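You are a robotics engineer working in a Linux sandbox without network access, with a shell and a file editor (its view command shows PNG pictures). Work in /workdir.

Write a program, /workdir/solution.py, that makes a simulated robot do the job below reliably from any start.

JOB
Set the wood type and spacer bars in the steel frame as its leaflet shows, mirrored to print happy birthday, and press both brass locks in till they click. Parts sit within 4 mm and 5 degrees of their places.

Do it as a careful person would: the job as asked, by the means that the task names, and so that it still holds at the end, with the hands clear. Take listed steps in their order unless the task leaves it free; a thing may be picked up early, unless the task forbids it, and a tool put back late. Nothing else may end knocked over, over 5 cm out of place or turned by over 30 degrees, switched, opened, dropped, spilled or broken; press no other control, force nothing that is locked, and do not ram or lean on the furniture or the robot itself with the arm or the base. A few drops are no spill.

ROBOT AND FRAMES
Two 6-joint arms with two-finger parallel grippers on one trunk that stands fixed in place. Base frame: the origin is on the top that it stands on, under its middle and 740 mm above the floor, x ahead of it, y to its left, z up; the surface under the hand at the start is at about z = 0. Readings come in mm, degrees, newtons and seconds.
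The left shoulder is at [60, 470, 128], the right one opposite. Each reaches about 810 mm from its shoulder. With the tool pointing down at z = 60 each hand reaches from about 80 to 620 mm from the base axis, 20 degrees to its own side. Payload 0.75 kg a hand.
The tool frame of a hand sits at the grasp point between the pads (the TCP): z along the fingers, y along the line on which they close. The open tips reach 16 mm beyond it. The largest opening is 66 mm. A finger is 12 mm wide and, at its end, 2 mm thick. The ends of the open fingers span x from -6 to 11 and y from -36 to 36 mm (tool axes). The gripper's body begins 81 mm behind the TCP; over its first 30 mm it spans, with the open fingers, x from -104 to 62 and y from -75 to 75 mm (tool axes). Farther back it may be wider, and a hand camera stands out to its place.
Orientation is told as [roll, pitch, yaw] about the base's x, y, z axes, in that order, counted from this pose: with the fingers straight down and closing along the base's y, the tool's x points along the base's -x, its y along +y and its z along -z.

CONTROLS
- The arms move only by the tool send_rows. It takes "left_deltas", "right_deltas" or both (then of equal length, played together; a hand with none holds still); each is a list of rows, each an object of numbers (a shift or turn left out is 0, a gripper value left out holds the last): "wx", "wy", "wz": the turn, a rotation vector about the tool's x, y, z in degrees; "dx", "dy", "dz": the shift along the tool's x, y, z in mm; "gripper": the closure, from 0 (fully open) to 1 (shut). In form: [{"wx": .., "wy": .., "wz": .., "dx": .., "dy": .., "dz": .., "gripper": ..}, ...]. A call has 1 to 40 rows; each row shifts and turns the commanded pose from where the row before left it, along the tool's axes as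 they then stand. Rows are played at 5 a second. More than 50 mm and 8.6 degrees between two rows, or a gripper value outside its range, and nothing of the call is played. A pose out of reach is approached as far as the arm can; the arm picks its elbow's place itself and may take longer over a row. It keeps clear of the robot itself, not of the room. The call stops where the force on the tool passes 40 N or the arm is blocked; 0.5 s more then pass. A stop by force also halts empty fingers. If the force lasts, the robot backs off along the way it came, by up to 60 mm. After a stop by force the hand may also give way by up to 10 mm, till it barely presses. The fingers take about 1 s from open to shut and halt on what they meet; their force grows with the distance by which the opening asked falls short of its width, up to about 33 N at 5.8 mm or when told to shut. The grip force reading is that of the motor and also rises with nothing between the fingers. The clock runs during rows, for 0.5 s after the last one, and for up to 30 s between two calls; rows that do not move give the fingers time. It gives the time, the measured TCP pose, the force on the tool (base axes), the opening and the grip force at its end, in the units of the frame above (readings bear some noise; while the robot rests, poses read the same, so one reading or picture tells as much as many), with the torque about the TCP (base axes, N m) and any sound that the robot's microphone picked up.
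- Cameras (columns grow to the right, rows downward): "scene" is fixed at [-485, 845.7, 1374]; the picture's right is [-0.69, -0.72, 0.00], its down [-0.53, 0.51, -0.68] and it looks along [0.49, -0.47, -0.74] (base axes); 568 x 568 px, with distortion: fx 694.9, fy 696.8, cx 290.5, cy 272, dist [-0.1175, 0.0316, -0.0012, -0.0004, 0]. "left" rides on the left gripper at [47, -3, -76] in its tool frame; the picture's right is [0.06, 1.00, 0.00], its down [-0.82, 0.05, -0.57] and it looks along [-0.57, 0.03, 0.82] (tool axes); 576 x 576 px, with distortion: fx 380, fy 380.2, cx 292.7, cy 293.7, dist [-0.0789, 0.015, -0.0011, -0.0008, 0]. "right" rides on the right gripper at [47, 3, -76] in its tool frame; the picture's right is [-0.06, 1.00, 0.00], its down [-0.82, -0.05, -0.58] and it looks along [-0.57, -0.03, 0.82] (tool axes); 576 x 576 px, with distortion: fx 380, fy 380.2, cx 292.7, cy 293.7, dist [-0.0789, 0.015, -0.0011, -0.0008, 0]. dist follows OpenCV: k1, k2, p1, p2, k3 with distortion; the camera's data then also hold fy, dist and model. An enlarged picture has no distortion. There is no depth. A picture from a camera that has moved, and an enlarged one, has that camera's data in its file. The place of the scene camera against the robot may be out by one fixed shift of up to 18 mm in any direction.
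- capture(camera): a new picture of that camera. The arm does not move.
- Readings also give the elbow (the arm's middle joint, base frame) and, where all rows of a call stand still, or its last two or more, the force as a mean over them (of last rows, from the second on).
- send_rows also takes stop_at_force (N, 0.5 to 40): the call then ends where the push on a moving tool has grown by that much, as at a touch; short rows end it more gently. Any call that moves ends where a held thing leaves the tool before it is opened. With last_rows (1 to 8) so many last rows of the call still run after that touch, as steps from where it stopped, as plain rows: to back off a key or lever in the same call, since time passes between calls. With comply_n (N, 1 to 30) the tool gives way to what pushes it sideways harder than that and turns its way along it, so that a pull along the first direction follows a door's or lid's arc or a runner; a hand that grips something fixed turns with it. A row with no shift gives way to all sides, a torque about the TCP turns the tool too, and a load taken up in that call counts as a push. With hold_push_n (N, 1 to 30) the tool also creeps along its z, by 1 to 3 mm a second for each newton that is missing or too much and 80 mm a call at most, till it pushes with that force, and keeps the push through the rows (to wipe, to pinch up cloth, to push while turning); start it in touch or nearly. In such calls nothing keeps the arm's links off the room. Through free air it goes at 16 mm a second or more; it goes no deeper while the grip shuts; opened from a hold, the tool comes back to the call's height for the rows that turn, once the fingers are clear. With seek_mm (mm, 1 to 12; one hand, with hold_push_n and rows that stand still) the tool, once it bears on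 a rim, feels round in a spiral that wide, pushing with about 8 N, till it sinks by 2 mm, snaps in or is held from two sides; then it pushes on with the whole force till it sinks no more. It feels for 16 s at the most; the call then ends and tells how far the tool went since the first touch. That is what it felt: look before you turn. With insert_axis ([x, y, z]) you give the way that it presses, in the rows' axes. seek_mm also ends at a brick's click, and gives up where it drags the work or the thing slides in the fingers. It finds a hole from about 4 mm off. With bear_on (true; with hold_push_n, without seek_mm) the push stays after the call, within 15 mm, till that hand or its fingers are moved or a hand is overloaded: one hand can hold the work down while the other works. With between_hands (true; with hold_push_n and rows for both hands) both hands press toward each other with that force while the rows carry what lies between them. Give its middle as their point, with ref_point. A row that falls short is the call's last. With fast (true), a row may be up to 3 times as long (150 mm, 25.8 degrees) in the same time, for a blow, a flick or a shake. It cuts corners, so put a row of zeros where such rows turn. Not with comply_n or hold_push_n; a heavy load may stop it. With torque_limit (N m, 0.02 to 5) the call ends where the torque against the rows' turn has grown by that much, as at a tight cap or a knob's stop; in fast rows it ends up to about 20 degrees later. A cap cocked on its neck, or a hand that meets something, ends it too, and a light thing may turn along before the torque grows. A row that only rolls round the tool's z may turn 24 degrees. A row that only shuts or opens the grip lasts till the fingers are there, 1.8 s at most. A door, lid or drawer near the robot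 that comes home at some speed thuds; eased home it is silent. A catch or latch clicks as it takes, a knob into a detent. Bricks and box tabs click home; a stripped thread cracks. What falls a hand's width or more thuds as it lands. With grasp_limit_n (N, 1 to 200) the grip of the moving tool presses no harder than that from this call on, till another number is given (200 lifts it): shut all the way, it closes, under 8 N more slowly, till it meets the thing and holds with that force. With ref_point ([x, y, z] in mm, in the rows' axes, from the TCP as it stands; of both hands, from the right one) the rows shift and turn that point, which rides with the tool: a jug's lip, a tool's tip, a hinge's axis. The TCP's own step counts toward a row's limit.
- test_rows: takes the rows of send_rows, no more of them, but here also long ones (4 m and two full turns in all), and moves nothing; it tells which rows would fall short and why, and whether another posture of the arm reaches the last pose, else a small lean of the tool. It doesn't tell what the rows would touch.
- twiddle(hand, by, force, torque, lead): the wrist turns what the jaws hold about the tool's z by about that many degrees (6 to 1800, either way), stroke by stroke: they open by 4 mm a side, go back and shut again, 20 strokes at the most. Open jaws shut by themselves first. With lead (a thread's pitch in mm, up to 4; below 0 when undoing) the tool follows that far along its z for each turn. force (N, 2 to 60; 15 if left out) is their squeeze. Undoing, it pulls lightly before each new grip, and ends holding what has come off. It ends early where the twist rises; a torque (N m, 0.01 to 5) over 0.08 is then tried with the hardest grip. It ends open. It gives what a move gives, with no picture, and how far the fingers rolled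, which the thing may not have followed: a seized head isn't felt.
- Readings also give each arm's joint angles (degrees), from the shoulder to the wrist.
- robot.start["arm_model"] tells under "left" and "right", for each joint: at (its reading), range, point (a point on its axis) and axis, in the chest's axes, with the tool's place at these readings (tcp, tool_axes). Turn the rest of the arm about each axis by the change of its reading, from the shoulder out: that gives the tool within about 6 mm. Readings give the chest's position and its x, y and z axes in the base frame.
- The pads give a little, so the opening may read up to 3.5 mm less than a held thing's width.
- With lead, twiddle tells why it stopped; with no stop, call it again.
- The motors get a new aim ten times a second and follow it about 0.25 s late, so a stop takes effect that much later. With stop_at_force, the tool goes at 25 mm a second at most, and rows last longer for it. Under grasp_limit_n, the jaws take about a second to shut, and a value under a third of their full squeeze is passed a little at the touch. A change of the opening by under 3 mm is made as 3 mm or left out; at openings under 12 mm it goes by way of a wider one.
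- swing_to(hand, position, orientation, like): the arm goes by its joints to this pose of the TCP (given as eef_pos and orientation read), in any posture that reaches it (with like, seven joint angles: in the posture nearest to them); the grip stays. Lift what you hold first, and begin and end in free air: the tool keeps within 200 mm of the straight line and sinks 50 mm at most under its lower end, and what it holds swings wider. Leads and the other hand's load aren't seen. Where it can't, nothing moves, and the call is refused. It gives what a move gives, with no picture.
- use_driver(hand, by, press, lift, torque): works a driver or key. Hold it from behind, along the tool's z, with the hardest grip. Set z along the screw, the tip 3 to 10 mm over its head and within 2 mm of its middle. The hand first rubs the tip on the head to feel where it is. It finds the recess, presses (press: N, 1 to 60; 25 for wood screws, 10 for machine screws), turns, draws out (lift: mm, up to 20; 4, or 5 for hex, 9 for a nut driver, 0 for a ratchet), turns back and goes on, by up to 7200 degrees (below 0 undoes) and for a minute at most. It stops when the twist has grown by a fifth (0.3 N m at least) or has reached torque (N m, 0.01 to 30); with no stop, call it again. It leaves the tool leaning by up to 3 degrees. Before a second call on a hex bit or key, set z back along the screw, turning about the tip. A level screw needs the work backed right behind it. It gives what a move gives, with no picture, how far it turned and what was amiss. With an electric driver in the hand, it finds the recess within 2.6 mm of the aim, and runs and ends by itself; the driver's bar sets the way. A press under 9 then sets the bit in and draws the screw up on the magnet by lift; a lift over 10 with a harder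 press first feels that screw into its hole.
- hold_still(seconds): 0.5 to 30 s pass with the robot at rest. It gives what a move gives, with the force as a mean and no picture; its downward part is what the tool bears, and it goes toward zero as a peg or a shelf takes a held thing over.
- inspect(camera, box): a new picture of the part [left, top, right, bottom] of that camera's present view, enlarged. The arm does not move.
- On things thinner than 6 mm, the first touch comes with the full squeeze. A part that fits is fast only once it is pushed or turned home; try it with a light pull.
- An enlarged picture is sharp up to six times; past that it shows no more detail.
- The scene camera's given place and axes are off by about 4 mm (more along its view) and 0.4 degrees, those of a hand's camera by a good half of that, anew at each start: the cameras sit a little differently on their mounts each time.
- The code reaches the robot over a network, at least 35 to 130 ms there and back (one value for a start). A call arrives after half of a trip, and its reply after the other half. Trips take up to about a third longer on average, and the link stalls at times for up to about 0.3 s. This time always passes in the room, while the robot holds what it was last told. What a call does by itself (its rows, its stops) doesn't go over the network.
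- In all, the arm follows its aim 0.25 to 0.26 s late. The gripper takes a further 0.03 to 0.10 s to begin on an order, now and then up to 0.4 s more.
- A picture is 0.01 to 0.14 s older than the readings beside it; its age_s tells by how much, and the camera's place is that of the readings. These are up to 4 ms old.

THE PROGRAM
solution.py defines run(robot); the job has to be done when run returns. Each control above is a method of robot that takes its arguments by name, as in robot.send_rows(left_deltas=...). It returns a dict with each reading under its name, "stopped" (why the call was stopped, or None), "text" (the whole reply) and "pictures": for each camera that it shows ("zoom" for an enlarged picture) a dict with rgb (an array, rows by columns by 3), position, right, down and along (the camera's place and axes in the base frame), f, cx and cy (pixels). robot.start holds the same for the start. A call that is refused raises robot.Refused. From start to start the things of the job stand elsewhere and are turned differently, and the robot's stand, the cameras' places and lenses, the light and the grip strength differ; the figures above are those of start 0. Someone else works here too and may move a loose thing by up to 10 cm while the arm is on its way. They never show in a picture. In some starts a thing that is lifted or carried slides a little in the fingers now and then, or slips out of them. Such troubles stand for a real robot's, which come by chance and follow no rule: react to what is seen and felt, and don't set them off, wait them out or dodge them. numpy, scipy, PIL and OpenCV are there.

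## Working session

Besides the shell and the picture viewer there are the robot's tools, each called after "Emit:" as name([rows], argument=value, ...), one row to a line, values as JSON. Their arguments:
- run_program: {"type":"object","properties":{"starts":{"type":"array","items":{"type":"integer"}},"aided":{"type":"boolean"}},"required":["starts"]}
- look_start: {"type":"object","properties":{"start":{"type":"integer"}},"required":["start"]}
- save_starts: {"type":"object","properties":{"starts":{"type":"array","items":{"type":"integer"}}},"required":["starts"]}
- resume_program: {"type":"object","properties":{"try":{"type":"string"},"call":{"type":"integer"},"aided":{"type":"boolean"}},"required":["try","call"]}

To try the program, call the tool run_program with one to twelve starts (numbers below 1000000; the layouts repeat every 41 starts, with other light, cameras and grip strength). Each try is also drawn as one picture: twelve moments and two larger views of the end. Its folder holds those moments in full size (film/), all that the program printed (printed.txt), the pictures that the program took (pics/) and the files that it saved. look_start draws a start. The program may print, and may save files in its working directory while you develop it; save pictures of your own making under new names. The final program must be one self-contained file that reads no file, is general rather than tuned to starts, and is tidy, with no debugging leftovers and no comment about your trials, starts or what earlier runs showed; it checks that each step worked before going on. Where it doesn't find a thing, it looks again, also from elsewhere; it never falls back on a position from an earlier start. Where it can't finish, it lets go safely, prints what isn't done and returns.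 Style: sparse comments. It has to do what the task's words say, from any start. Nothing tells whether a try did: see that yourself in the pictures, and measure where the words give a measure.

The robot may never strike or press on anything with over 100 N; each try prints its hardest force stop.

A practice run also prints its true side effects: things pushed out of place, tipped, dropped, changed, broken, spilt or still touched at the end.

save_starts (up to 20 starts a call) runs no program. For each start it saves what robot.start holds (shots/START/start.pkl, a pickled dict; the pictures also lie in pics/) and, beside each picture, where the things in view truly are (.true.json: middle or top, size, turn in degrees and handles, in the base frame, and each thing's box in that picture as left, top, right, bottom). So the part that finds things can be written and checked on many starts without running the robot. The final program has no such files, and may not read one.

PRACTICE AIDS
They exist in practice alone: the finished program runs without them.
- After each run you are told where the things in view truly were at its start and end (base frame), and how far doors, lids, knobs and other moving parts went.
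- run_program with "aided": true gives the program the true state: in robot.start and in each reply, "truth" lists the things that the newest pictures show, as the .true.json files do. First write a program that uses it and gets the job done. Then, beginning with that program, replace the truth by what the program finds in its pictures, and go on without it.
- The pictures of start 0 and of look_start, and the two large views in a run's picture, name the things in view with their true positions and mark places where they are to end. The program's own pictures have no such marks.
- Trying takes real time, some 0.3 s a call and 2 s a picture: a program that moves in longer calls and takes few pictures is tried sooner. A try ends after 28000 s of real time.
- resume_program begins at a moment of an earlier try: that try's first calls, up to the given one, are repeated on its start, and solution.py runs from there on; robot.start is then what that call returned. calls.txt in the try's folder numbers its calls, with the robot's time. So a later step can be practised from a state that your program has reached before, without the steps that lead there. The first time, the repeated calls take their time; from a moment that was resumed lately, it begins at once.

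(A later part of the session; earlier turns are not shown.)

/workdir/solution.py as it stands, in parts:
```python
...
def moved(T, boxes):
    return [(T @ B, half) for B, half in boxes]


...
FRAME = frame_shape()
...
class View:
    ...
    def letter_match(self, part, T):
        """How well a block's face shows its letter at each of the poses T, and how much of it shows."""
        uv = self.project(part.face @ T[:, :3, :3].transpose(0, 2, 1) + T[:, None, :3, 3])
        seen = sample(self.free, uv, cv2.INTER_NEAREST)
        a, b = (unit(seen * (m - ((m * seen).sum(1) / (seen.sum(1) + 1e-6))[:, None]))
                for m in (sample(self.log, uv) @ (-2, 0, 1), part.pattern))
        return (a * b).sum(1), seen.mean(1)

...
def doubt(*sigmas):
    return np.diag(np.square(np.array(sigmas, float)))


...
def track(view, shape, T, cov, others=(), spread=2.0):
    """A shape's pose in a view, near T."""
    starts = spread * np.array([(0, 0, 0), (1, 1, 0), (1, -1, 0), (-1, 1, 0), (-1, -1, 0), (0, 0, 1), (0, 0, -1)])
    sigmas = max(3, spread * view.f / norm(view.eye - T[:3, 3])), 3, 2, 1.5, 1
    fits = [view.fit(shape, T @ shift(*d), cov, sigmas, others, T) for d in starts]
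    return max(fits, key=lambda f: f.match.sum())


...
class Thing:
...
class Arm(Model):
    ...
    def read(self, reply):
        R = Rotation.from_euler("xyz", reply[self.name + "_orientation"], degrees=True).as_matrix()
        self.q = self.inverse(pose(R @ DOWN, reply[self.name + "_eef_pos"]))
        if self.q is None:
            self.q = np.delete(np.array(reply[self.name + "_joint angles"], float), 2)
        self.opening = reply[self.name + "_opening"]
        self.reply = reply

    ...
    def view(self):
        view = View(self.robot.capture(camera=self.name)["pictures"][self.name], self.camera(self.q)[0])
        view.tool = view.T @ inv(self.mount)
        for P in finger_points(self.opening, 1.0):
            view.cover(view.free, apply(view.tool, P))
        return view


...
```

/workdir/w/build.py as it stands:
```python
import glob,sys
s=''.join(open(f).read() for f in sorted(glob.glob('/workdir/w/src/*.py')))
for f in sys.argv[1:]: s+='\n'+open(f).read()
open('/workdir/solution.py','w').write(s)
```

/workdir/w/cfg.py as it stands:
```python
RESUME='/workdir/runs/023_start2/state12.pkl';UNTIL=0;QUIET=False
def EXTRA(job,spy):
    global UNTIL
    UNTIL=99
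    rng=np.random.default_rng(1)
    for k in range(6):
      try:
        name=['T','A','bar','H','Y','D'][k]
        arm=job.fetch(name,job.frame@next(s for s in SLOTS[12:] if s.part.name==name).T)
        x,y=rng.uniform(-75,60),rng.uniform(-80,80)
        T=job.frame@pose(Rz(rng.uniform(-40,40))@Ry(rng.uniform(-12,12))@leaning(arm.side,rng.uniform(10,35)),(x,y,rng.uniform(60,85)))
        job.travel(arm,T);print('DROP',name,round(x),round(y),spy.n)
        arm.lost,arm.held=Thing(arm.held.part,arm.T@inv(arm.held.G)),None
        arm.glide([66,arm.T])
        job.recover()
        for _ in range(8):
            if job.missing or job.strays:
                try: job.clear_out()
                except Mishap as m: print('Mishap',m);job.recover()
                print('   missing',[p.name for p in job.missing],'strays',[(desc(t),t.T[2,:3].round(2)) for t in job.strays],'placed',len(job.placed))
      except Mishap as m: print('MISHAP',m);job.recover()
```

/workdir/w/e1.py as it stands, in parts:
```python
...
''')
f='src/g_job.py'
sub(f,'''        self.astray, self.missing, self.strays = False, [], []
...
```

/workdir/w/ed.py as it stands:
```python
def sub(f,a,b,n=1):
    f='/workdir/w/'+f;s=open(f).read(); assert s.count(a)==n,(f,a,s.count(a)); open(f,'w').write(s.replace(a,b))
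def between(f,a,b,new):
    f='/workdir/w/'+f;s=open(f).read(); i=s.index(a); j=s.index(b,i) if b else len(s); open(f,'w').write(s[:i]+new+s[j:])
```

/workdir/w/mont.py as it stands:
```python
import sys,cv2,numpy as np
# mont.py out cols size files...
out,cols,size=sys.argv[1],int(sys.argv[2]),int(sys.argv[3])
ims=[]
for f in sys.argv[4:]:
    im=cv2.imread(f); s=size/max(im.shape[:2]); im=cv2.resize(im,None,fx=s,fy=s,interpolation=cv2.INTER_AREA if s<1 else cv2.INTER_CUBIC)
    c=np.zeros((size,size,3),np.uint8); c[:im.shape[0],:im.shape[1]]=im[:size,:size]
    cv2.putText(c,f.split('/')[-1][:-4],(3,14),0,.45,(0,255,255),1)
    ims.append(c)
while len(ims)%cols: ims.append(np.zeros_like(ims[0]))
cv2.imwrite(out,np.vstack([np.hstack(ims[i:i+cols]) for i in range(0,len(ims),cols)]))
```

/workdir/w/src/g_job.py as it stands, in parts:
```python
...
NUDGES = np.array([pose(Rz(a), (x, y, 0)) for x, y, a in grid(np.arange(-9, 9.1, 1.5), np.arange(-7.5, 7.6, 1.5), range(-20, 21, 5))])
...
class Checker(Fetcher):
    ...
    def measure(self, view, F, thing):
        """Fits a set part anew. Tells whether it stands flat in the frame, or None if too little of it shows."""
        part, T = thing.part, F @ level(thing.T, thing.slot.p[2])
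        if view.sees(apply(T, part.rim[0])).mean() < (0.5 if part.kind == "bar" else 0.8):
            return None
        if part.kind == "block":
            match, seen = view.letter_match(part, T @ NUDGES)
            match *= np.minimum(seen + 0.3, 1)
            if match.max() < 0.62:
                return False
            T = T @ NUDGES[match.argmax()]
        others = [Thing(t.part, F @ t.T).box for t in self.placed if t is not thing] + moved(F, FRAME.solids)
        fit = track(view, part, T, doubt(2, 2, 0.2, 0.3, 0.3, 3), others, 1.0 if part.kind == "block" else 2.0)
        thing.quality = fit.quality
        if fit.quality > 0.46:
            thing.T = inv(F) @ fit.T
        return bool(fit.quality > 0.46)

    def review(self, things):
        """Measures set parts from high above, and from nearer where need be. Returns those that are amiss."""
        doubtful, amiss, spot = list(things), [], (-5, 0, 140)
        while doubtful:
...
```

```bash
cd /workdir/w; python3 - <<'E'
from ed import *
sub('src/g_job.py','''        if part.kind == "block":
            match, seen = view.letter_match(part, T @ NUDGES)
            match *= np.minimum(seen + 0.3, 1)
            if match.max() < 0.62:
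                return False
            T = T @ NUDGES[match.argmax()]
        others = [Thing(t.part, F @ t.T).box for t in self.placed if t is not thing] + moved(F, FRAME.solids)
        fit = track(view, part, T, doubt(2, 2, 0.2, 0.3, 0.3, 3), others, 1.0 if part.kind == "block" else 2.0)
''','''        others = [Thing(t.part, F @ t.T).box for t in self.placed if t is not thing] + moved(F, FRAME.solids)
        if part.kind == "block":
            match, seen = view.letter_match(part, T @ NUDGES)
            match *= np.minimum(seen + 0.3, 1)
            if match.max() < 0.62:
                return False
            fit = view.fit(part, T @ NUDGES[match.argmax()], doubt(1, 1, 0.2, 0.3, 0.3, 3), (2, 1.5, 1, 1), others)
        else:
            fit = track(view, part, T, doubt(2, 2, 0.2, 0.3, 0.3, 3), others)
''')
E
echo "RESUME=None;UNTIL=99;EXTRA=None;QUIET=True" > cfg.py; python3 build.py dev.py cfg.py; python3 -c "
import ast;ast.parse(open('/workdir/solution.py').read())"; python3 -m pyflakes /workdir/solution.py 2>&1 | head; ls /workdir/runs | tail -5; df -h /workdir | tail -1
```

```text
python3.13: No module named pyflakes
023_start38
023_start5
024_start0
025_start1
026_start2
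/dev/vda        252G  3.2G   78G   4% /
```

Emit:
run_program(starts=[4,6,8,10,12,14,48,50,44,46,54,63])

```text
start 4: the program ran to its end; ended at 1251 s after 493 calls; force stops 0; side effects: none; picture: runs/027_start4/film.png
truly, at the start (base frame, mm): steel type frame middle [325.0, 0.0, 17.0], turned -90.0 degrees; flower block middle [451.0, 361.0, 21.0], turned -151.0 degrees; letter h block middle [298.0, -211.0, 21.0], turned 39.0 degrees; letter a block middle [261.0, 379.0, 21.0], turned -112.0 degrees; letter p block middle [484.0, -330.0, 21.0], turned -22.0 degrees; letter p block middle [160.0, 356.0, 12.0], turned -144.0 degrees; letter y block middle [239.0, -184.0, 21.0], turned 14.0 degrees; flower block middle [327.0, 369.0, 21.0], turned -5.0 degrees; letter b block middle [197.0, -244.0, 21.0], turned -139.0 degrees; letter i block middle [379.0, 384.0, 21.0], turned -156.0 degrees; letter r block middle [510.0, -199.0, 21.0], turned 4.0 degrees; letter t block middle [233.0, 242.0, 21.0], turned -56.0 degrees; letter h block middle [326.0, -391.0, 21.0], turned 132.0 degrees; letter d block middle [226.0, 301.0, 21.0], turned 18.0 degrees; letter a block middle [267.0, -389.0, 21.0], turned 33.0 degrees; letter y block middle [331.0, 243.0, 21.0], turned 10.0 degrees
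truly, at the end (base frame, mm): steel type frame middle [326.0, 0.0, 17.0], turned -90.0 degrees; flower block middle [358.0, 67.0, 25.0], turned -90.0 degrees; letter h block middle [307.0, 3.0, 25.0], turned -90.0 degrees; letter a block middle [358.0, -20.0, 25.0], turned -90.0 degrees; letter p block middle [358.0, 22.0, 25.0], turned -90.0 degrees; letter p block middle [358.0, 2.0, 25.0], turned -90.0 degrees; letter y block middle [358.0, 42.0, 25.0], turned -90.0 degrees; flower block middle [358.0, -68.0, 25.0], turned 90.0 degrees; letter b block middle [307.0, -71.0, 25.0], turned -90.0 degrees; letter i block middle [307.0, -55.0, 25.0], turned -90.0 degrees; letter r block middle [307.0, -38.0, 25.0], turned -90.0 degrees; letter t block middle [307.0, -18.0, 25.0], turned -90.0 degrees; letter h block middle [358.0, -43.0, 25.0], turned 90.0 degrees; letter d block middle [307.0, 25.0, 25.0], turned -90.0 degrees; letter a block middle [307.0, 48.0, 25.0], turned -90.0 degrees; letter y block middle [307.0, 70.0, 25.0], turned -90.0 degrees
  STOP 58 stopped in row 8 (left hand): the held thing left the tool; the commanded pose is now the measured one
Trying again: the bar slipped out of the hand
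== step 21 call 484 t 1228.2 cpu 145
DONE t 1248.2 []

start 6: the program ran to its end; ended at 1208 s after 493 calls; force stops 0; side effects: none; picture: runs/027_start6/film.png
truly, at the start (base frame, mm): steel type frame middle [325.0, 0.0, 17.0], turned -90.0 degrees; flower block middle [361.0, 355.0, 21.0], turned 139.0 degrees; letter h block middle [195.0, -134.0, 21.0], turned -98.0 degrees; letter a block middle [299.0, 397.0, 21.0], turned 162.0 degrees; letter p block middle [343.0, -232.0, 21.0], turned 32.0 degrees; letter p block middle [141.0, 290.0, 12.0], turned -109.0 degrees; letter y block middle [261.0, -344.0, 21.0], turned -176.0 degrees; flower block middle [528.0, 277.0, 21.0], turned 24.0 degrees; letter b block middle [228.0, -225.0, 21.0], turned 55.0 degrees; letter i block middle [492.0, 116.0, 21.0], turned 24.0 degrees; letter r block middle [351.0, -330.0, 21.0], turned 159.0 degrees; letter t block middle [291.0, 304.0, 21.0], turned -3.0 degrees; letter h block middle [481.0, 6.0, 21.0], turned 52.0 degrees; letter d block middle [30.0, 231.0, 12.0], turned 146.0 degrees; letter a block middle [261.0, -142.0, 21.0], turned -105.0 degrees; letter y block middle [435.0, 370.0, 21.0], turned 118.0 degrees
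truly, at the end (base frame, mm): steel type frame middle [326.0, 0.0, 17.0], turned -90.0 degrees; flower block middle [358.0, 67.0, 25.0], turned -90.0 degrees; letter h block middle [307.0, 3.0, 25.0], turned 90.0 degrees; letter a block middle [307.0, 48.0, 25.0], turned -90.0 degrees; letter p block middle [358.0, 2.0, 25.0], turned -90.0 degrees; letter p block middle [358.0, 22.0, 25.0], turned -90.0 degrees; letter y block middle [307.0, 71.0, 25.0], turned -90.0 degrees; flower block middle [358.0, -68.0, 25.0], turned -90.0 degrees; letter b block middle [307.0, -72.0, 25.0], turned -90.0 degrees; letter i block middle [307.0, -55.0, 25.0], turned -90.0 degrees; letter r block middle [307.0, -38.0, 25.0], turned -90.0 degrees; letter t block middle [307.0, -18.0, 25.0], turned -90.0 degrees; letter h block middle [358.0, -43.0, 25.0], turned -90.0 degrees; letter d block middle [307.0, 25.0, 25.0], turned -90.0 degrees; letter a block middle [358.0, -20.0, 25.0], turned -90.0 degrees; letter y block middle [358.0, 43.0, 25.0], turned -90.0 degrees
  STOP 418 stopped in row 6 (right hand): the held thing left the tool; the commanded pose is now the measured one
Trying again: the lock slipped out of the hand
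== step 21 call 485 t 1186.9 cpu 141
DONE t 1205.5 []

start 8: the program ran to its end; ended at 1232 s after 513 calls; force stops 0; side effects: none; picture: runs/027_start8/film.png
truly, at the start (base frame, mm): steel type frame middle [325.0, 0.0, 17.0], turned -90.0 degrees; flower block middle [481.0, 62.0, 21.0], turned -60.0 degrees; letter h block middle [237.0, -258.0, 21.0], turned 114.0 degrees; letter a block middle [64.0, 207.0, 12.0], turned -153.0 degrees; letter p block middle [482.0, -345.0, 21.0], turned 169.0 degrees; letter p block middle [90.0, 158.0, 12.0], turned -96.0 degrees; letter y block middle [250.0, -373.0, 21.0], turned -6.0 degrees; flower block middle [367.0, 325.0, 21.0], turned 164.0 degrees; letter b block middle [75.0, -113.0, 12.0], turned -140.0 degrees; letter i block middle [470.0, -27.0, 21.0], turned 48.0 degrees; letter r block middle [348.0, -334.0, 21.0], turned 168.0 degrees; letter t block middle [150.0, 261.0, 12.0], turned 27.0 degrees; letter h block middle [449.0, -134.0, 21.0], turned 76.0 degrees; letter d block middle [253.0, 277.0, 21.0], turned -24.0 degrees; letter a block middle [306.0, -366.0, 21.0], turned 5.0 degrees; letter y block middle [369.0, 393.0, 21.0], turned 90.0 degrees
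truly, at the end (base frame, mm): steel type frame middle [326.0, 0.0, 17.0], turned -90.0 degrees; flower block middle [358.0, -68.0, 25.0], turned -90.0 degrees; letter h block middle [307.0, 3.0, 25.0], turned -90.0 degrees; letter a block middle [358.0, -20.0, 25.0], turned -90.0 degrees; letter p block middle [358.0, 2.0, 25.0], turned -90.0 degrees; letter p block middle [358.0, 22.0, 25.0], turned -90.0 degrees; letter y block middle [307.0, 70.0, 25.0], turned -90.0 degrees; flower block middle [358.0, 66.0, 25.0], turned -90.0 degrees; letter b block middle [307.0, -72.0, 25.0], turned -90.0 degrees; letter i block middle [307.0, -55.0, 25.0], turned -90.0 degrees; letter r block middle [307.0, -39.0, 25.0], turned -90.0 degrees; letter t block middle [307.0, -18.0, 25.0], turned -90.0 degrees; letter h block middle [358.0, -43.0, 25.0], turned -90.0 degrees; letter d block middle [307.0, 25.0, 25.0], turned -90.0 degrees; letter a block middle [307.0, 48.0, 25.0], turned -90.0 degrees; letter y block middle [358.0, 42.0, 25.0], turned -90.0 degrees
== step 21 call 504 t 1209.8 cpu 144
DONE t 1229.5 []

start 10: the program ran to its end; ended at 1258 s after 517 calls; force stops 0; side effects: none; picture: runs/027_start10/film.png
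truly, at the start (base frame, mm): steel type frame middle [325.0, 0.0, 17.0], turned -90.0 degrees; flower block middle [348.0, 202.0, 21.0], turned 42.0 degrees; letter h block middle [179.0, -141.0, 17.0], turned 86.0 degrees; letter a block middle [304.0, 277.0, 21.0], turned -176.0 degrees; letter p block middle [451.0, -167.0, 21.0], turned -85.0 degrees; letter p block middle [148.0, 161.0, 12.0], turned -90.0 degrees; letter y block middle [254.0, -135.0, 21.0], turned 102.0 degrees; flower block middle [315.0, 365.0, 21.0], turned 169.0 degrees; letter b block middle [181.0, -87.0, 17.0], turned 109.0 degrees; letter i block middle [353.0, 284.0, 21.0], turned 161.0 degrees; letter r block middle [366.0, -242.0, 21.0], turned 156.0 degrees; letter t block middle [205.0, 245.0, 21.0], turned -94.0 degrees; letter h block middle [461.0, -294.0, 21.0], turned -19.0 degrees; letter d block middle [149.0, 243.0, 12.0], turned -14.0 degrees; letter a block middle [308.0, -318.0, 21.0], turned 65.0 degrees; letter y block middle [439.0, 113.0, 21.0], turned 111.0 degrees
truly, at the end (base frame, mm): steel type frame middle [326.0, -1.0, 17.0], turned -90.0 degrees; flower block middle [358.0, -69.0, 25.0], turned 90.0 degrees; letter h block middle [358.0, -44.0, 25.0], turned 90.0 degrees; letter a block middle [358.0, -21.0, 25.0], turned -90.0 degrees; letter p block middle [358.0, 1.0, 25.0], turned -90.0 degrees; letter p block middle [358.0, 21.0, 25.0], turned -90.0 degrees; letter y block middle [307.0, 70.0, 25.0], turned -90.0 degrees; flower block middle [358.0, 66.0, 25.0], turned -90.0 degrees; letter b block middle [307.0, -72.0, 25.0], turned -90.0 degrees; letter i block middle [307.0, -56.0, 25.0], turned -90.0 degrees; letter r block middle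 [307.0, -39.0, 25.0], turned -90.0 degrees; letter t block middle [307.0, -19.0, 25.0], turned -90.0 degrees; letter h block middle [307.0, 2.0, 25.0], turned -90.0 degrees; letter d block middle [307.0, 24.0, 25.0], turned -90.0 degrees; letter a block middle [307.0, 47.0, 25.0], turned -90.0 degrees; letter y block middle [358.0, 42.0, 25.0], turned -90.0 degrees
== step 21 call 508 t 1235.6 cpu 143
DONE t 1255.5 []

start 12: the program ran to its end; ended at 1335 s after 558 calls; force stops 0; side effects: none; picture: runs/027_start12/film.png
truly, at the start (base frame, mm): steel type frame middle [325.0, 0.0, 17.0], turned -90.0 degrees; flower block middle [323.0, 288.0, 21.0], turned -118.0 degrees; letter h block middle [179.0, -245.0, 17.0], turned 133.0 degrees; letter a block middle [151.0, 203.0, 12.0], turned 40.0 degrees; letter p block middle [475.0, -288.0, 21.0], turned -37.0 degrees; letter p block middle [292.0, 410.0, 17.0], turned -2.0 degrees; letter y block middle [240.0, -377.0, 21.0], turned 87.0 degrees; flower block middle [390.0, 367.0, 21.0], turned 37.0 degrees; letter b block middle [181.0, -153.0, 17.0], turned 110.0 degrees; letter i block middle [497.0, 138.0, 21.0], turned -145.0 degrees; letter r block middle [489.0, -104.0, 21.0], turned 23.0 degrees; letter t block middle [223.0, 283.0, 21.0], turned -6.0 degrees; letter h block middle [327.0, -319.0, 21.0], turned -77.0 degrees; letter a block middle [301.0, -171.0, 21.0], turned -85.0 degrees; letter y block middle [505.0, 193.0, 21.0], turned -173.0 degrees; spacer bar middle [406.0, 212.0, 17.0], turned -98.0 degrees
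truly, at the end (base frame, mm): steel type frame middle [326.0, 0.0, 17.0], turned -90.0 degrees; flower block middle [358.0, -68.0, 25.0], turned -90.0 degrees; letter h block middle [358.0, -43.0, 25.0], turned 90.0 degrees; letter a block middle [307.0, 49.0, 25.0], turned -90.0 degrees; letter p block middle [358.0, 2.0, 25.0], turned -90.0 degrees; letter p block middle [358.0, 22.0, 25.0], turned -90.0 degrees; letter y block middle [307.0, 71.0, 25.0], turned -90.0 degrees; flower block middle [358.0, 67.0, 25.0], turned 90.0 degrees; letter b block middle [307.0, -71.0, 25.0], turned -90.0 degrees; letter i block middle [307.0, -55.0, 25.0], turned 90.0 degrees; letter r block middle [307.0, -37.0, 25.0], turned -90.0 degrees; letter t block middle [307.0, -17.0, 25.0], turned -90.0 degrees; letter h block middle [307.0, 4.0, 25.0], turned -90.0 degrees; letter d block middle [307.0, 26.0, 25.0], turned -90.0 degrees; letter a block middle [358.0, -20.0, 25.0], turned -90.0 degrees; letter y block middle [358.0, 42.0, 25.0], turned -90.0 degrees
Trying again: something is in the hand's way
  STOP 496 stopped in row 8 (right hand): the held thing left the tool; the commanded pose is now the measured one
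Trying again: the lock slipped out of the hand
== step 21 call 549 t 1312.5 cpu 151
DONE t 1332.7 []

start 14: the program ran to its end; ended at 1346 s after 547 calls; force stops 0; side effects: none; picture: runs/027_start14/film.png
truly, at the start (base frame, mm): steel type frame middle [325.0, 0.0, 17.0], turned -90.0 degrees; flower block middle [387.0, 390.0, 21.0], turned 157.0 degrees; letter h block middle [182.0, -250.0, 18.0], turned -83.0 degrees; letter a block middle [212.0, 270.0, 21.0], turned -24.0 degrees; letter p block middle [253.0, 412.0, 17.0], turned -179.0 degrees; letter y block middle [303.0, -263.0, 21.0], turned -169.0 degrees; flower block middle [320.0, 277.0, 21.0], turned 142.0 degrees; letter b block middle [232.0, -315.0, 21.0], turned 3.0 degrees; letter i block middle [502.0, 49.0, 21.0], turned 180.0 degrees; letter r block middle [479.0, -334.0, 21.0], turned 92.0 degrees; letter t block middle [139.0, 203.0, 12.0], turned 135.0 degrees; letter h block middle [334.0, -382.0, 21.0], turned -138.0 degrees; letter d block middle [215.0, 356.0, 21.0], turned 108.0 degrees; letter a block middle [238.0, -363.0, 21.0], turned -87.0 degrees; letter y block middle [505.0, 284.0, 21.0], turned -114.0 degrees; spacer bar middle [397.0, 240.0, 17.0], turned -90.0 degrees
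truly, at the end (base frame, mm): steel type frame middle [326.0, 0.0, 17.0], turned -90.0 degrees; flower block middle [358.0, -68.0, 25.0], turned -90.0 degrees; letter h block middle [358.0, -43.0, 25.0], turned -90.0 degrees; letter a block middle [358.0, -20.0, 25.0], turned -90.0 degrees; letter p block middle [358.0, 2.0, 25.0], turned -90.0 degrees; letter p block middle [358.0, 22.0, 25.0], turned -90.0 degrees; letter y block middle [307.0, 71.0, 25.0], turned -90.0 degrees; flower block middle [358.0, 66.0, 25.0], turned -90.0 degrees; letter b block middle [307.0, -72.0, 25.0], turned -90.0 degrees; letter i block middle [307.0, -55.0, 25.0], turned 90.0 degrees; letter r block middle [307.0, -38.0, 25.0], turned -90.0 degrees; letter t block middle [307.0, -18.0, 25.0], turned -90.0 degrees; letter h block middle [307.0, 3.0, 25.0], turned 90.0 degrees; letter d block middle [307.0, 25.0, 25.0], turned -90.0 degrees; letter a block middle [307.0, 49.0, 25.0], turned -90.0 degrees; letter y block middle [358.0, 42.0, 25.0], turned -90.0 degrees
  STOP 263 stopped in row 7 (right hand): the held thing left the tool; the commanded pose is now the measured one
  SOUND 263 heard thud
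Trying again: the R slipped out of the hand
  STOP 416 stopped in row 8 (left hand): the held thing left the tool; the commanded pose is now the measured one
Trying again: the bar slipped out of the hand
  STOP 478 stopped in row 9 (right hand): the held thing left the tool; the commanded pose is now the measured one
Trying again: the lock slipped out of the hand
  STOP 505 stopped in row 8 (right hand): the held thing left the tool; the commanded pose is now the measured one
== step 21 call 539 t 1325.0 cpu 181
DONE t 1343.3 []

start 48: the program ran to its end; ended at 1303 s after 530 calls; force stops 0; side effects: none; picture: runs/027_start48/film.png
truly, at the start (base frame, mm): steel type frame middle [325.0, 0.0, 17.0], turned -90.0 degrees; flower block middle [358.0, 220.0, 21.0], turned -66.0 degrees; letter h block middle [238.0, -259.0, 21.0], turned 9.0 degrees; letter a block middle [142.0, 304.0, 12.0], turned -53.0 degrees; letter p block middle [346.0, -320.0, 21.0], turned 62.0 degrees; letter p block middle [136.0, 212.0, 12.0], turned 3.0 degrees; letter y block middle [253.0, -388.0, 21.0], turned 104.0 degrees; flower block middle [352.0, 378.0, 21.0], turned -70.0 degrees; letter b block middle [217.0, -107.0, 21.0], turned 162.0 degrees; letter i block middle [506.0, 159.0, 21.0], turned 108.0 degrees; letter r block middle [490.0, -14.0, 21.0], turned 172.0 degrees; letter t block middle [223.0, 335.0, 21.0], turned -5.0 degrees; letter h block middle [385.0, -192.0, 21.0], turned -124.0 degrees; letter d block middle [288.0, 368.0, 21.0], turned -98.0 degrees; letter a block middle [305.0, -239.0, 21.0], turned -123.0 degrees; letter y block middle [324.0, 305.0, 21.0], turned -171.0 degrees
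truly, at the end (base frame, mm): steel type frame middle [326.0, 0.0, 17.0], turned -90.0 degrees; flower block middle [358.0, 67.0, 25.0], turned 90.0 degrees; letter h block middle [307.0, 3.0, 25.0], turned -90.0 degrees; letter a block middle [358.0, -20.0, 25.0], turned -90.0 degrees; letter p block middle [358.0, 22.0, 25.0], turned -90.0 degrees; letter p block middle [358.0, 2.0, 25.0], turned -90.0 degrees; letter y block middle [358.0, 42.0, 25.0], turned -90.0 degrees; flower block middle [358.0, -68.0, 25.0], turned 90.0 degrees; letter b block middle [307.0, -72.0, 25.0], turned -90.0 degrees; letter i block middle [307.0, -55.0, 25.0], turned -90.0 degrees; letter r block middle [307.0, -38.0, 25.0], turned -90.0 degrees; letter t block middle [307.0, -18.0, 25.0], turned -90.0 degrees; letter h block middle [358.0, -43.0, 25.0], turned 90.0 degrees; letter d block middle [307.0, 25.0, 25.0], turned -90.0 degrees; letter a block middle [307.0, 48.0, 25.0], turned -90.0 degrees; letter y block middle [307.0, 70.0, 25.0], turned -90.0 degrees
== step 21 call 521 t 1279.9 cpu 139
DONE t 1300.4 []

start 50: the program ran to its end; ended at 1459 s after 589 calls; force stops 0; side effects: none; picture: runs/027_start50/film.png
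truly, at the start (base frame, mm): steel type frame middle [325.0, 0.0, 17.0], turned -90.0 degrees; flower block middle [357.0, 395.0, 21.0], turned 81.0 degrees; letter h block middle [236.0, -274.0, 21.0], turned -148.0 degrees; letter a block middle [49.0, 171.0, 12.0], turned -168.0 degrees; letter p block middle [327.0, -327.0, 21.0], turned -118.0 degrees; letter p block middle [208.0, 188.0, 21.0], turned -7.0 degrees; letter y block middle [120.0, -150.0, 12.0], turned -89.0 degrees; flower block middle [525.0, 274.0, 21.0], turned -11.0 degrees; letter b block middle [224.0, -132.0, 21.0], turned 43.0 degrees; letter i block middle [376.0, 120.0, 21.0], turned -73.0 degrees; letter r block middle [412.0, -322.0, 21.0], turned -152.0 degrees; letter t block middle [276.0, 322.0, 21.0], turned -171.0 degrees; letter h block middle [558.0, -254.0, 11.0], turned 14.0 degrees; letter d block middle [259.0, 374.0, 21.0], turned 149.0 degrees; letter a block middle [279.0, -340.0, 21.0], turned 17.0 degrees; letter y block middle [322.0, 271.0, 21.0], turned -89.0 degrees
truly, at the end (base frame, mm): steel type frame middle [326.0, 0.0, 17.0], turned -90.0 degrees; flower block middle [358.0, 66.0, 25.0], turned 90.0 degrees; letter h block middle [358.0, -43.0, 25.0], turned 90.0 degrees; letter a block middle [358.0, -20.0, 25.0], turned -90.0 degrees; letter p block middle [358.0, 22.0, 25.0], turned -90.0 degrees; letter p block middle [358.0, 2.0, 25.0], turned -90.0 degrees; letter y block middle [358.0, 42.0, 25.0], turned -90.0 degrees; flower block middle [358.0, -68.0, 25.0], turned -90.0 degrees; letter b block middle [307.0, -72.0, 25.0], turned -90.0 degrees; letter i block middle [307.0, -55.0, 25.0], turned 90.0 degrees; letter r block middle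 [307.0, -38.0, 25.0], turned -90.0 degrees; letter t block middle [307.0, -18.0, 25.0], turned -90.0 degrees; letter h block middle [307.0, 3.0, 25.0], turned 90.0 degrees; letter d block middle [307.0, 25.0, 25.0], turned -90.0 degrees; letter a block middle [307.0, 48.0, 25.0], turned -90.0 degrees; letter y block middle [307.0, 70.0, 25.0], turned -90.0 degrees
Trying again: something is in the hand's way
== step 21 call 578 t 1432.0 cpu 172
DONE t 1452.2 []

start 44: the program ran to its end; ended at 1283 s after 523 calls; force stops 0; side effects: none; picture: runs/027_start44/film.png
truly, at the start (base frame, mm): steel type frame middle [325.0, 50.0, 17.0], turned -90.0 degrees; flower block middle [498.0, -8.0, 21.0], turned 167.0 degrees; letter h block middle [287.0, -338.0, 21.0], turned 7.0 degrees; letter a block middle [93.0, 312.0, 12.0], turned -119.0 degrees; letter p block middle [424.0, -147.0, 21.0], turned 178.0 degrees; letter p block middle [200.0, -30.0, 21.0], turned 87.0 degrees; letter y block middle [247.0, -221.0, 21.0], turned -91.0 degrees; flower block middle [368.0, 427.0, 21.0], turned 3.0 degrees; letter b block middle [165.0, -179.0, 11.0], turned -33.0 degrees; letter i block middle [500.0, -72.0, 21.0], turned 20.0 degrees; letter r block middle [528.0, -225.0, 21.0], turned 13.0 degrees; letter t block middle [183.0, 363.0, 18.0], turned -53.0 degrees; letter h block middle [492.0, 78.0, 21.0], turned 27.0 degrees; letter d block middle [281.0, 385.0, 21.0], turned 85.0 degrees; letter a block middle [257.0, -178.0, 21.0], turned -49.0 degrees; letter y block middle [315.0, 264.0, 21.0], turned 121.0 degrees
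truly, at the end (base frame, mm): steel type frame middle [326.0, 50.0, 17.0], turned -90.0 degrees; flower block middle [358.0, -18.0, 25.0], turned -90.0 degrees; letter h block middle [307.0, 53.0, 25.0], turned -90.0 degrees; letter a block middle [307.0, 98.0, 25.0], turned -90.0 degrees; letter p block middle [358.0, 52.0, 25.0], turned -90.0 degrees; letter p block middle [358.0, 72.0, 25.0], turned -90.0 degrees; letter y block middle [358.0, 92.0, 25.0], turned -90.0 degrees; flower block middle [358.0, 116.0, 25.0], turned 90.0 degrees; letter b block middle [307.0, -22.0, 25.0], turned -90.0 degrees; letter i block middle [307.0, -5.0, 25.0], turned 90.0 degrees; letter r block middle [307.0, 12.0, 25.0], turned -90.0 degrees; letter t block middle [307.0, 32.0, 25.0], turned -90.0 degrees; letter h block middle [358.0, 7.0, 25.0], turned -90.0 degrees; letter d block middle [307.0, 75.0, 25.0], turned -90.0 degrees; letter a block middle [358.0, 30.0, 25.0], turned -90.0 degrees; letter y block middle [307.0, 120.0, 25.0], turned -90.0 degrees
== step 21 call 516 t 1267.2 cpu 137
DONE t 1280.5 []

start 46: the program ran to its end; ended at 1335 s after 550 calls; force stops 0; side effects: none; picture: runs/027_start46/film.png
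truly, at the start (base frame, mm): steel type frame middle [325.0, -50.0, 17.0], turned -90.0 degrees; flower block middle [521.0, 204.0, 21.0], turned -146.0 degrees; letter h block middle [294.0, -448.0, 21.0], turned -100.0 degrees; letter a block middle [199.0, 259.0, 21.0], turned -91.0 degrees; letter p block middle [488.0, -377.0, 21.0], turned -1.0 degrees; letter p block middle [293.0, 311.0, 21.0], turned 39.0 degrees; letter y block middle [161.0, -261.0, 12.0], turned -132.0 degrees; flower block middle [392.0, 375.0, 14.0], turned 80.0 degrees; letter b block middle [250.0, -226.0, 21.0], turned -166.0 degrees; letter i block middle [490.0, -88.0, 21.0], turned -125.0 degrees; letter r block middle [329.0, -395.0, 21.0], turned 170.0 degrees; letter h block middle [463.0, -284.0, 21.0], turned 106.0 degrees; letter d block middle [153.0, 159.0, 12.0], turned -20.0 degrees; letter a block middle [85.0, -57.0, 12.0], turned -106.0 degrees; letter y block middle [437.0, 308.0, 21.0], turned -82.0 degrees; spacer bar middle [359.0, 207.0, 17.0], turned 93.0 degrees
truly, at the end (base frame, mm): steel type frame middle [326.0, -50.0, 17.0], turned -90.0 degrees; flower block middle [358.0, -118.0, 25.0], turned 90.0 degrees; letter h block middle [358.0, -93.0, 25.0], turned 90.0 degrees; letter a block middle [307.0, -1.0, 25.0], turned -90.0 degrees; letter p block middle [358.0, -48.0, 25.0], turned -90.0 degrees; letter p block middle [358.0, -28.0, 25.0], turned -90.0 degrees; letter y block middle [358.0, -8.0, 25.0], turned -90.0 degrees; flower block middle [358.0, 17.0, 25.0], turned 90.0 degrees; letter b block middle [307.0, -122.0, 25.0], turned -90.0 degrees; letter i block middle [307.0, -105.0, 25.0], turned 90.0 degrees; letter r block middle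 [307.0, -87.0, 25.0], turned -90.0 degrees; letter t block middle [307.0, -67.0, 25.0], turned -90.0 degrees; letter h block middle [307.0, -46.0, 25.0], turned 90.0 degrees; letter d block middle [307.0, -24.0, 25.0], turned -90.0 degrees; letter a block middle [358.0, -70.0, 25.0], turned -90.0 degrees; letter y block middle [307.0, 21.0, 25.0], turned -90.0 degrees
Trying again: a straight move is out of reach
== step 21 call 542 t 1317.0 cpu 172
DONE t 1332.1 []

start 54: the program ran to its end; ended at 1241 s after 619 calls; force stops 0; side effects: none; picture: runs/027_start54/film.png
truly, at the start (base frame, mm): steel type frame middle [325.0, -50.0, 17.0], turned -90.0 degrees; flower block middle [322.0, 163.0, 21.0], turned -94.0 degrees; letter h block middle [235.0, -185.0, 21.0], turned 156.0 degrees; letter a block middle [227.0, 254.0, 21.0], turned 123.0 degrees; letter p block middle [384.0, -267.0, 21.0], turned 7.0 degrees; letter p block middle [311.0, 114.0, 21.0], turned 78.0 degrees; letter y block middle [271.0, -383.0, 21.0], turned 137.0 degrees; flower block middle [322.0, 279.0, 21.0], turned -93.0 degrees; letter b block middle [276.0, -318.0, 21.0], turned -167.0 degrees; letter i block middle [503.0, 261.0, 21.0], turned -170.0 degrees; letter r block middle [336.0, -417.0, 21.0], turned -2.0 degrees; letter t block middle [186.0, 359.0, 17.0], turned -144.0 degrees; letter h block middle [469.0, -146.0, 21.0], turned -124.0 degrees; letter d block middle [258.0, 358.0, 18.0], turned 179.0 degrees; letter a block middle [199.0, -458.0, 18.0], turned -24.0 degrees; letter y block middle [365.0, 100.0, 21.0], turned 158.0 degrees
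truly, at the end (base frame, mm): steel type frame middle [326.0, -51.0, 17.0], turned -90.0 degrees; flower block middle [358.0, 16.0, 25.0], turned 90.0 degrees; letter h block middle [307.0, -48.0, 25.0], turned 90.0 degrees; letter a block middle [358.0, -70.0, 25.0], turned -90.0 degrees; letter p block middle [358.0, -29.0, 25.0], turned -90.0 degrees; letter p block middle [358.0, -49.0, 25.0], turned -90.0 degrees; letter y block middle [358.0, -8.0, 25.0], turned -90.0 degrees; flower block middle [358.0, -119.0, 25.0], turned 90.0 degrees; letter b block middle [307.0, -122.0, 25.0], turned -90.0 degrees; letter i block middle [307.0, -106.0, 25.0], turned -90.0 degrees; letter r block middle [307.0, -89.0, 25.0], turned -90.0 degrees; letter t block middle [307.0, -69.0, 25.0], turned -90.0 degrees; letter h block middle [358.0, -93.0, 25.0], turned -90.0 degrees; letter d block middle [307.0, -25.0, 25.0], turned -90.0 degrees; letter a block middle [307.0, -3.0, 25.0], turned -90.0 degrees; letter y block middle [307.0, 19.0, 25.0], turned -90.0 degrees
Trying again: something is in the hand's way
== step 21 call 611 t 1223.4 cpu 154
DONE t 1238.9 []

start 63: the program ran to its end; ended at 1312 s after 557 calls; force stops 0; side effects: none; picture: runs/027_start63/film.png
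truly, at the start (base frame, mm): steel type frame middle [325.0, 50.0, 17.0], turned -90.0 degrees; flower block middle [541.0, 337.0, 18.0], turned 113.0 degrees; letter h block middle [301.0, -265.0, 21.0], turned -6.0 degrees; letter p block middle [377.0, -195.0, 21.0], turned 154.0 degrees; letter p block middle [302.0, -100.0, 21.0], turned 161.0 degrees; letter y block middle [213.0, -76.0, 21.0], turned 142.0 degrees; flower block middle [495.0, 208.0, 21.0], turned 172.0 degrees; letter b block middle [249.0, -363.0, 17.0], turned 177.0 degrees; letter i block middle [378.0, 308.0, 21.0], turned 170.0 degrees; letter r block middle [540.0, -259.0, 18.0], turned -95.0 degrees; letter t block middle [202.0, 444.0, 21.0], turned 111.0 degrees; letter h block middle [348.0, -286.0, 21.0], turned -101.0 degrees; letter d block middle [149.0, 246.0, 12.0], turned -22.0 degrees; letter a block middle [154.0, -49.0, 12.0], turned 100.0 degrees; letter y block middle [492.0, 144.0, 21.0], turned -65.0 degrees; spacer bar middle [436.0, 308.0, 17.0], turned 94.0 degrees
truly, at the end (base frame, mm): steel type frame middle [326.0, 49.0, 17.0], turned -90.0 degrees; flower block middle [358.0, 116.0, 25.0], turned 90.0 degrees; letter h block middle [358.0, 7.0, 25.0], turned -90.0 degrees; letter a block middle [358.0, 30.0, 25.0], turned -90.0 degrees; letter p block middle [358.0, 52.0, 25.0], turned -90.0 degrees; letter p block middle [358.0, 72.0, 25.0], turned -90.0 degrees; letter y block middle [358.0, 92.0, 25.0], turned -90.0 degrees; flower block middle [358.0, -19.0, 25.0], turned 90.0 degrees; letter b block middle [307.0, -22.0, 25.0], turned -90.0 degrees; letter i block middle [307.0, -5.0, 25.0], turned -90.0 degrees; letter r block middle [307.0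, 11.0, 25.0], turned -90.0 degrees; letter t block middle [307.0, 32.0, 25.0], turned -90.0 degrees; letter h block middle [307.0, 52.0, 25.0], turned 90.0 degrees; letter d block middle [307.0, 75.0, 25.0], turned -90.0 degrees; letter a block middle [307.0, 97.0, 25.0], turned -90.0 degrees; letter y block middle [307.0, 119.0, 25.0], turned -90.0 degrees
== step 21 call 550 t 1296.8 cpu 153
DONE t 1309.9 []
```

```bash
cd /workdir/w; fs=""; for s in 4 6 8 10 12 14 48 50 44 46 54 63; do fs="$fs $(ls ../runs/027_start$s/pics/*.png | tail -1)"; done; python3 mont.py a.png 4 480 $fs
cp -r src src_027
```

```text
(no output)
```

View /workdir/w/a.png

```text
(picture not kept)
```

```bash
cd /workdir/runs; for s in 12 50 54 46; do echo "#### $s"; grep -B7 -A9 -E "hand's way|out of reach" 027_start$s/log.txt | cut -c1-190; done; echo "#### 14"; grep -B8 -A14 "STOP 505" 027_start14/log.txt | cut -c1-190
```

```text
#### 12
      [-10.    6.4   2.5   0.    0.   -0. ] -> [-10.4   5.2   0.3  -0.3   0.1  -0.2] 
      [-10.  -3.   2.   0.   0.  -0.] -> [-12.2   0.4   1.5   0.4   0.    0.2] 
      [-10.   -2.   -2.5   0.    0.   -0. ] -> [-12.4   0.7   0.    0.6  -0.2   0.1] 
  [106] sight F [325.7   4.9   9.   -0.   -0.1   0.7] None
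      meas H True [-11.4   3.1  -4. ] q0.75
== step 3 call 106 t 238.7 cpu 55
  [111] inspect A@[151, 209, 10] 255/102 -> A@[151, 208, 9] 169/68
Trying again: something is in the hand's way
== step 3 call 117 t 259.3 cpu 57
  [121] inspect A@[303, -167, 18] 141/56 -> A@[304, -167, 19] 222/89
  [127] pick right True open 32.8/34.0 tilt 25 q [ 40.   2. 118.  26.  51. 103.] 
  [129] sight F [324.9   3.9   8.7  -0.1  -0.1   0.7] G [ 0.1 -1.4  0.3] pad [ 0.4 -1.2  2.5] q0.69
      [-10.    9.1   2.5  -0.   -0.    0. ] -> [-12.2   8.    0.8  -0.2   0.3  -0.2] 
      [-10.  -3.   2.  -0.  -0.   0.] -> [-13.7   1.3   5.4   0.6  -0.1   0.4] 
      [-10.   -2.   -2.5  -0.   -0.    0. ] -> [-14.    0.7   0.    0.4  -0.    0.5] 
  [136] sight F [325.5   4.2   9.   -0.    0.1   0.7] None
      meas A True [-14.    0.1   0.2] q0.75
#### 50
      [ 2.  4.  0. -3. -0. -0.] -> [ 2.9  1.7  0.5 -3.4  0.3  0. ] 
      [ 0.5  1.5 -2.5  0.   0.  -0. ] -> [ 2.6  1.3  0.4  0.1 -0.2 -0.3] 
  [533] sight F [320.5  -2.4   8.2  -0.1  -0.   -1.1] None
      meas lock True [0.4 1.3 0.1] q0.79
== step 19 call 533 t 1325.7 cpu 167
  [535] inspect lock_@[483, -82, 15] 130/0 -> lock_@[483, -74, 17] 289/61
  [539] pick right True open 44.1/45.0 tilt -46 q [ 52.  27.  91. -52.  31.  73.] rest [ 296.8 -187.1   20. ]
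Trying again: something is in the hand's way
  [554] sight F [319.1   1.    9.1   0.    0.1  -1. ] None
      meas lock True [-1.1  0.1  0.5] q0.57
== step 19 call 554 t 1373.0 cpu 170
  [556] inspect lock@[297, -187, 20] 289/0 -> lock@[298, -189, 20] 188/61
  [559] pick right True open 12.3/13.0 tilt 25 q [ 60.  19.  94. -19.  84. -40.] 
  [561] sight F [318.3  -1.5   8.9  -0.1   0.1  -1.3] G [0.4 1.2 0.1] pad [ 0.4 -0.2 10.5] q0.72
      [-3.  -4.  10.5 -9.  -0.  -0. ] -> [-2.5 -4.7 10.7 -9.   0.  -0.2] 
      [ 4. -4.  9. -9. -0. -0.] -> [ 3.4 -3.3 11.4 -8.8  0.1  0.1] 
      [ 3.  -4.   3.5 -9.  -0.  -0. ] -> [ 3.1 -4.4  5.2 -9.   0.   0.2] 
#### 54
      [-10.    6.    2.5   0.    0.   -0. ] -> [-11.3   5.9   2.5  -0.4   0.3  -0. ] 
      [-10.  -3.   2.   0.   0.  -0.] -> [-9.5  0.1  3.9  0.4 -0.2  0.1] 
      [-10.   -2.   -2.5   0.    0.   -0. ] -> [-9.3  0.4  1.3  0.6 -0.1 -0.1] 
  [104] sight F [322.7 -45.9   9.4   0.   -0.1  -0.1] None
      meas H True [-9.4  0.4  0.2] q0.72
== step 3 call 104 t 242.6 cpu 62
  [117] inspect A@[201, -453, 17] 207/83 -> A@[205, -455, 17] 247/99
Trying again: something is in the hand's way
== step 3 call 154 t 261.4 cpu 68
  [158] inspect A@[224, 256, 19] 163/65 -> A@[224, 258, 19] 215/86
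  [162] pick left True open 32.8/34.0 tilt 25 q [ 54.   8. 111.  -3.  85.  -4.] 
  [164] sight F [321.4 -46.6   9.2   0.1  -0.    0.3] G [-0.   0.1  0.3] pad [-0.4 -2.3  2.7] q0.69
      [-10.    6.4   2.5   0.   -0.   -0. ] -> [-9.2  5.3  2.3  0.   0.1 -0.1] 
      [-10.  -3.   2.   0.  -0.  -0.] -> [-6.8  0.   0.6  0.6 -0.1 -0.1] 
      [-10.   -2.   -2.5   0.   -0.   -0. ] -> [-5.4 -0.2 -0.7  0.2 -0.   0.2] 
  [170] sight F [321.5 -46.5   9.3   0.1   0.1   0.3] None
      meas A True [-7.4  0.3 -0.1] q0.74
#### 46
      meas flower False [-9.1  0.6 -0. ] q0.44
      meas H False [-11.5   0.4  -0. ] q0.43
      meas Y True [-9.3  6.4 -8. ] q0.71
  [189] sight F [322.  -47.3   8.7  -0.1   0.1   0.2] None
== step 7 call 189 t 444.1 cpu 88
  [192] inspect H_@[388, 379, 12] 130/13 -> H_@[388, 378, 17] 131/27
  [196] pick left True open 32.9/34.0 tilt 41 q [ -7.  11. 116.  40.  71.  55.] rest [300.4 165.6  20. ]
Trying again: a straight move is out of reach
  [206] sight F [322.4 -46.8   9.2   0.1  -0.    0.2] None
      meas Y True [-9.5  6.4 -7.6] q0.71
== step 7 call 206 t 490.5 cpu 93
  [208] inspect H_@[300, 166, 22] 131/0 -> H_@[309, 154, 22] 126/6
  [210] inspect H_@[309, 154, 22] 126/6 -> B_@[311, 154, 20] 96/15
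  [214] pick left True open 32.9/34.0 tilt -1 q [53. 14. 97. -2. 67.  8.] rest [300.4 165.6  19.5]
  [221] inspect B_@[300, 166, 20] 96/0 -> flower_@[298, 170, 22] 120/20
  [225] pick left True open 32.9/34.0 tilt 40 q [ 62.  35.  75. -21. 105. -28.] rest [300.4 165.6  19. ]
  [232] inspect flower@[300, 166, 19] 120/0 -> flower@[299, 167, 21] 230/92
#### 14
      meas lock True [ 0.1 -0.1 -0. ] q0.71
  [485] stray_in lock None
  [487] sight F [328.9   5.    8.6  -0.   -0.1   0.9] None
      meas lock True [-0.4 -0.3  0.1] q0.64
== step 19 call 487 t 1183.9 cpu 167
  [489] inspect lock_@[320, -169, 15] 91/0 -> lock_@[320, -170, 15] 217/36
  [494] pick right True open 44.1/45.0 tilt 34 q [ 32.   7. 118.  41.  56.  86.] rest [ 283.3 -184.7   20. ]
  [501] inspect lock@[283, -185, 20] 217/0 -> lock@[285, -185, 21] 211/65
  STOP 505 stopped in row 8 (right hand): the held thing left the tool; the commanded pose is now the measured one
Trying again: the lock slipped out of the hand
== step 19 call 507 t 1237.5 cpu 175
  [509] inspect lock_@[273, -170, 15] 215/0 -> lock_@[271, -170, 15] 264/39
  [513] pick right True open 44.1/45.0 tilt 35 q [ 72.  -1. 128. -48.  48. -83.] rest [ 283.3 -184.7   20. ]
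  [520] inspect lock@[283, -185, 20] 264/0 -> lock@[285, -186, 20] 215/65
  [523] pick right True open 12.6/13.0 tilt 25 q [ 59.  20.  92. -15.  93. -26.] 
  [525] sight F [329.6   4.7   9.3  -0.2   0.1   1.2] G [ 0.3 -0.4  0.1] pad [ 0.3  0.2 10.8] q0.77
      [-3.  -4.  10.5 -9.  -0.  -0. ] -> [-3.  -2.8 10.5 -8.8 -0.2 -0. ] 
      [ 4. -4.  9. -9. -0. -0.] -> [ 2.1 -2.   9.4 -8.9  0.1  0.3] 
      [ 3.  -4.   3.5 -9.  -0.  -0. ] -> [ 0.3 -3.7  4.4 -9.1  0.1  0.2] 
      [ 3.   5.   2.5 -9.  -0.  -0. ] -> [ 1.7  2.3  3.2 -9.4  0.2  0.1] 
      [ 2.  4.  0. -3. -0. -0.] -> [ 2.   1.8  0.1 -3.4  0.2  0. ] 
      [ 0.5  1.5 -2.5 -0.  -0.  -0. ] -> [ 1.6  1.8  0.   0.3 -0.2 -0. ] 
  [534] sight F [329.1   5.5   9.   -0.1   0.2   0.8] None
```

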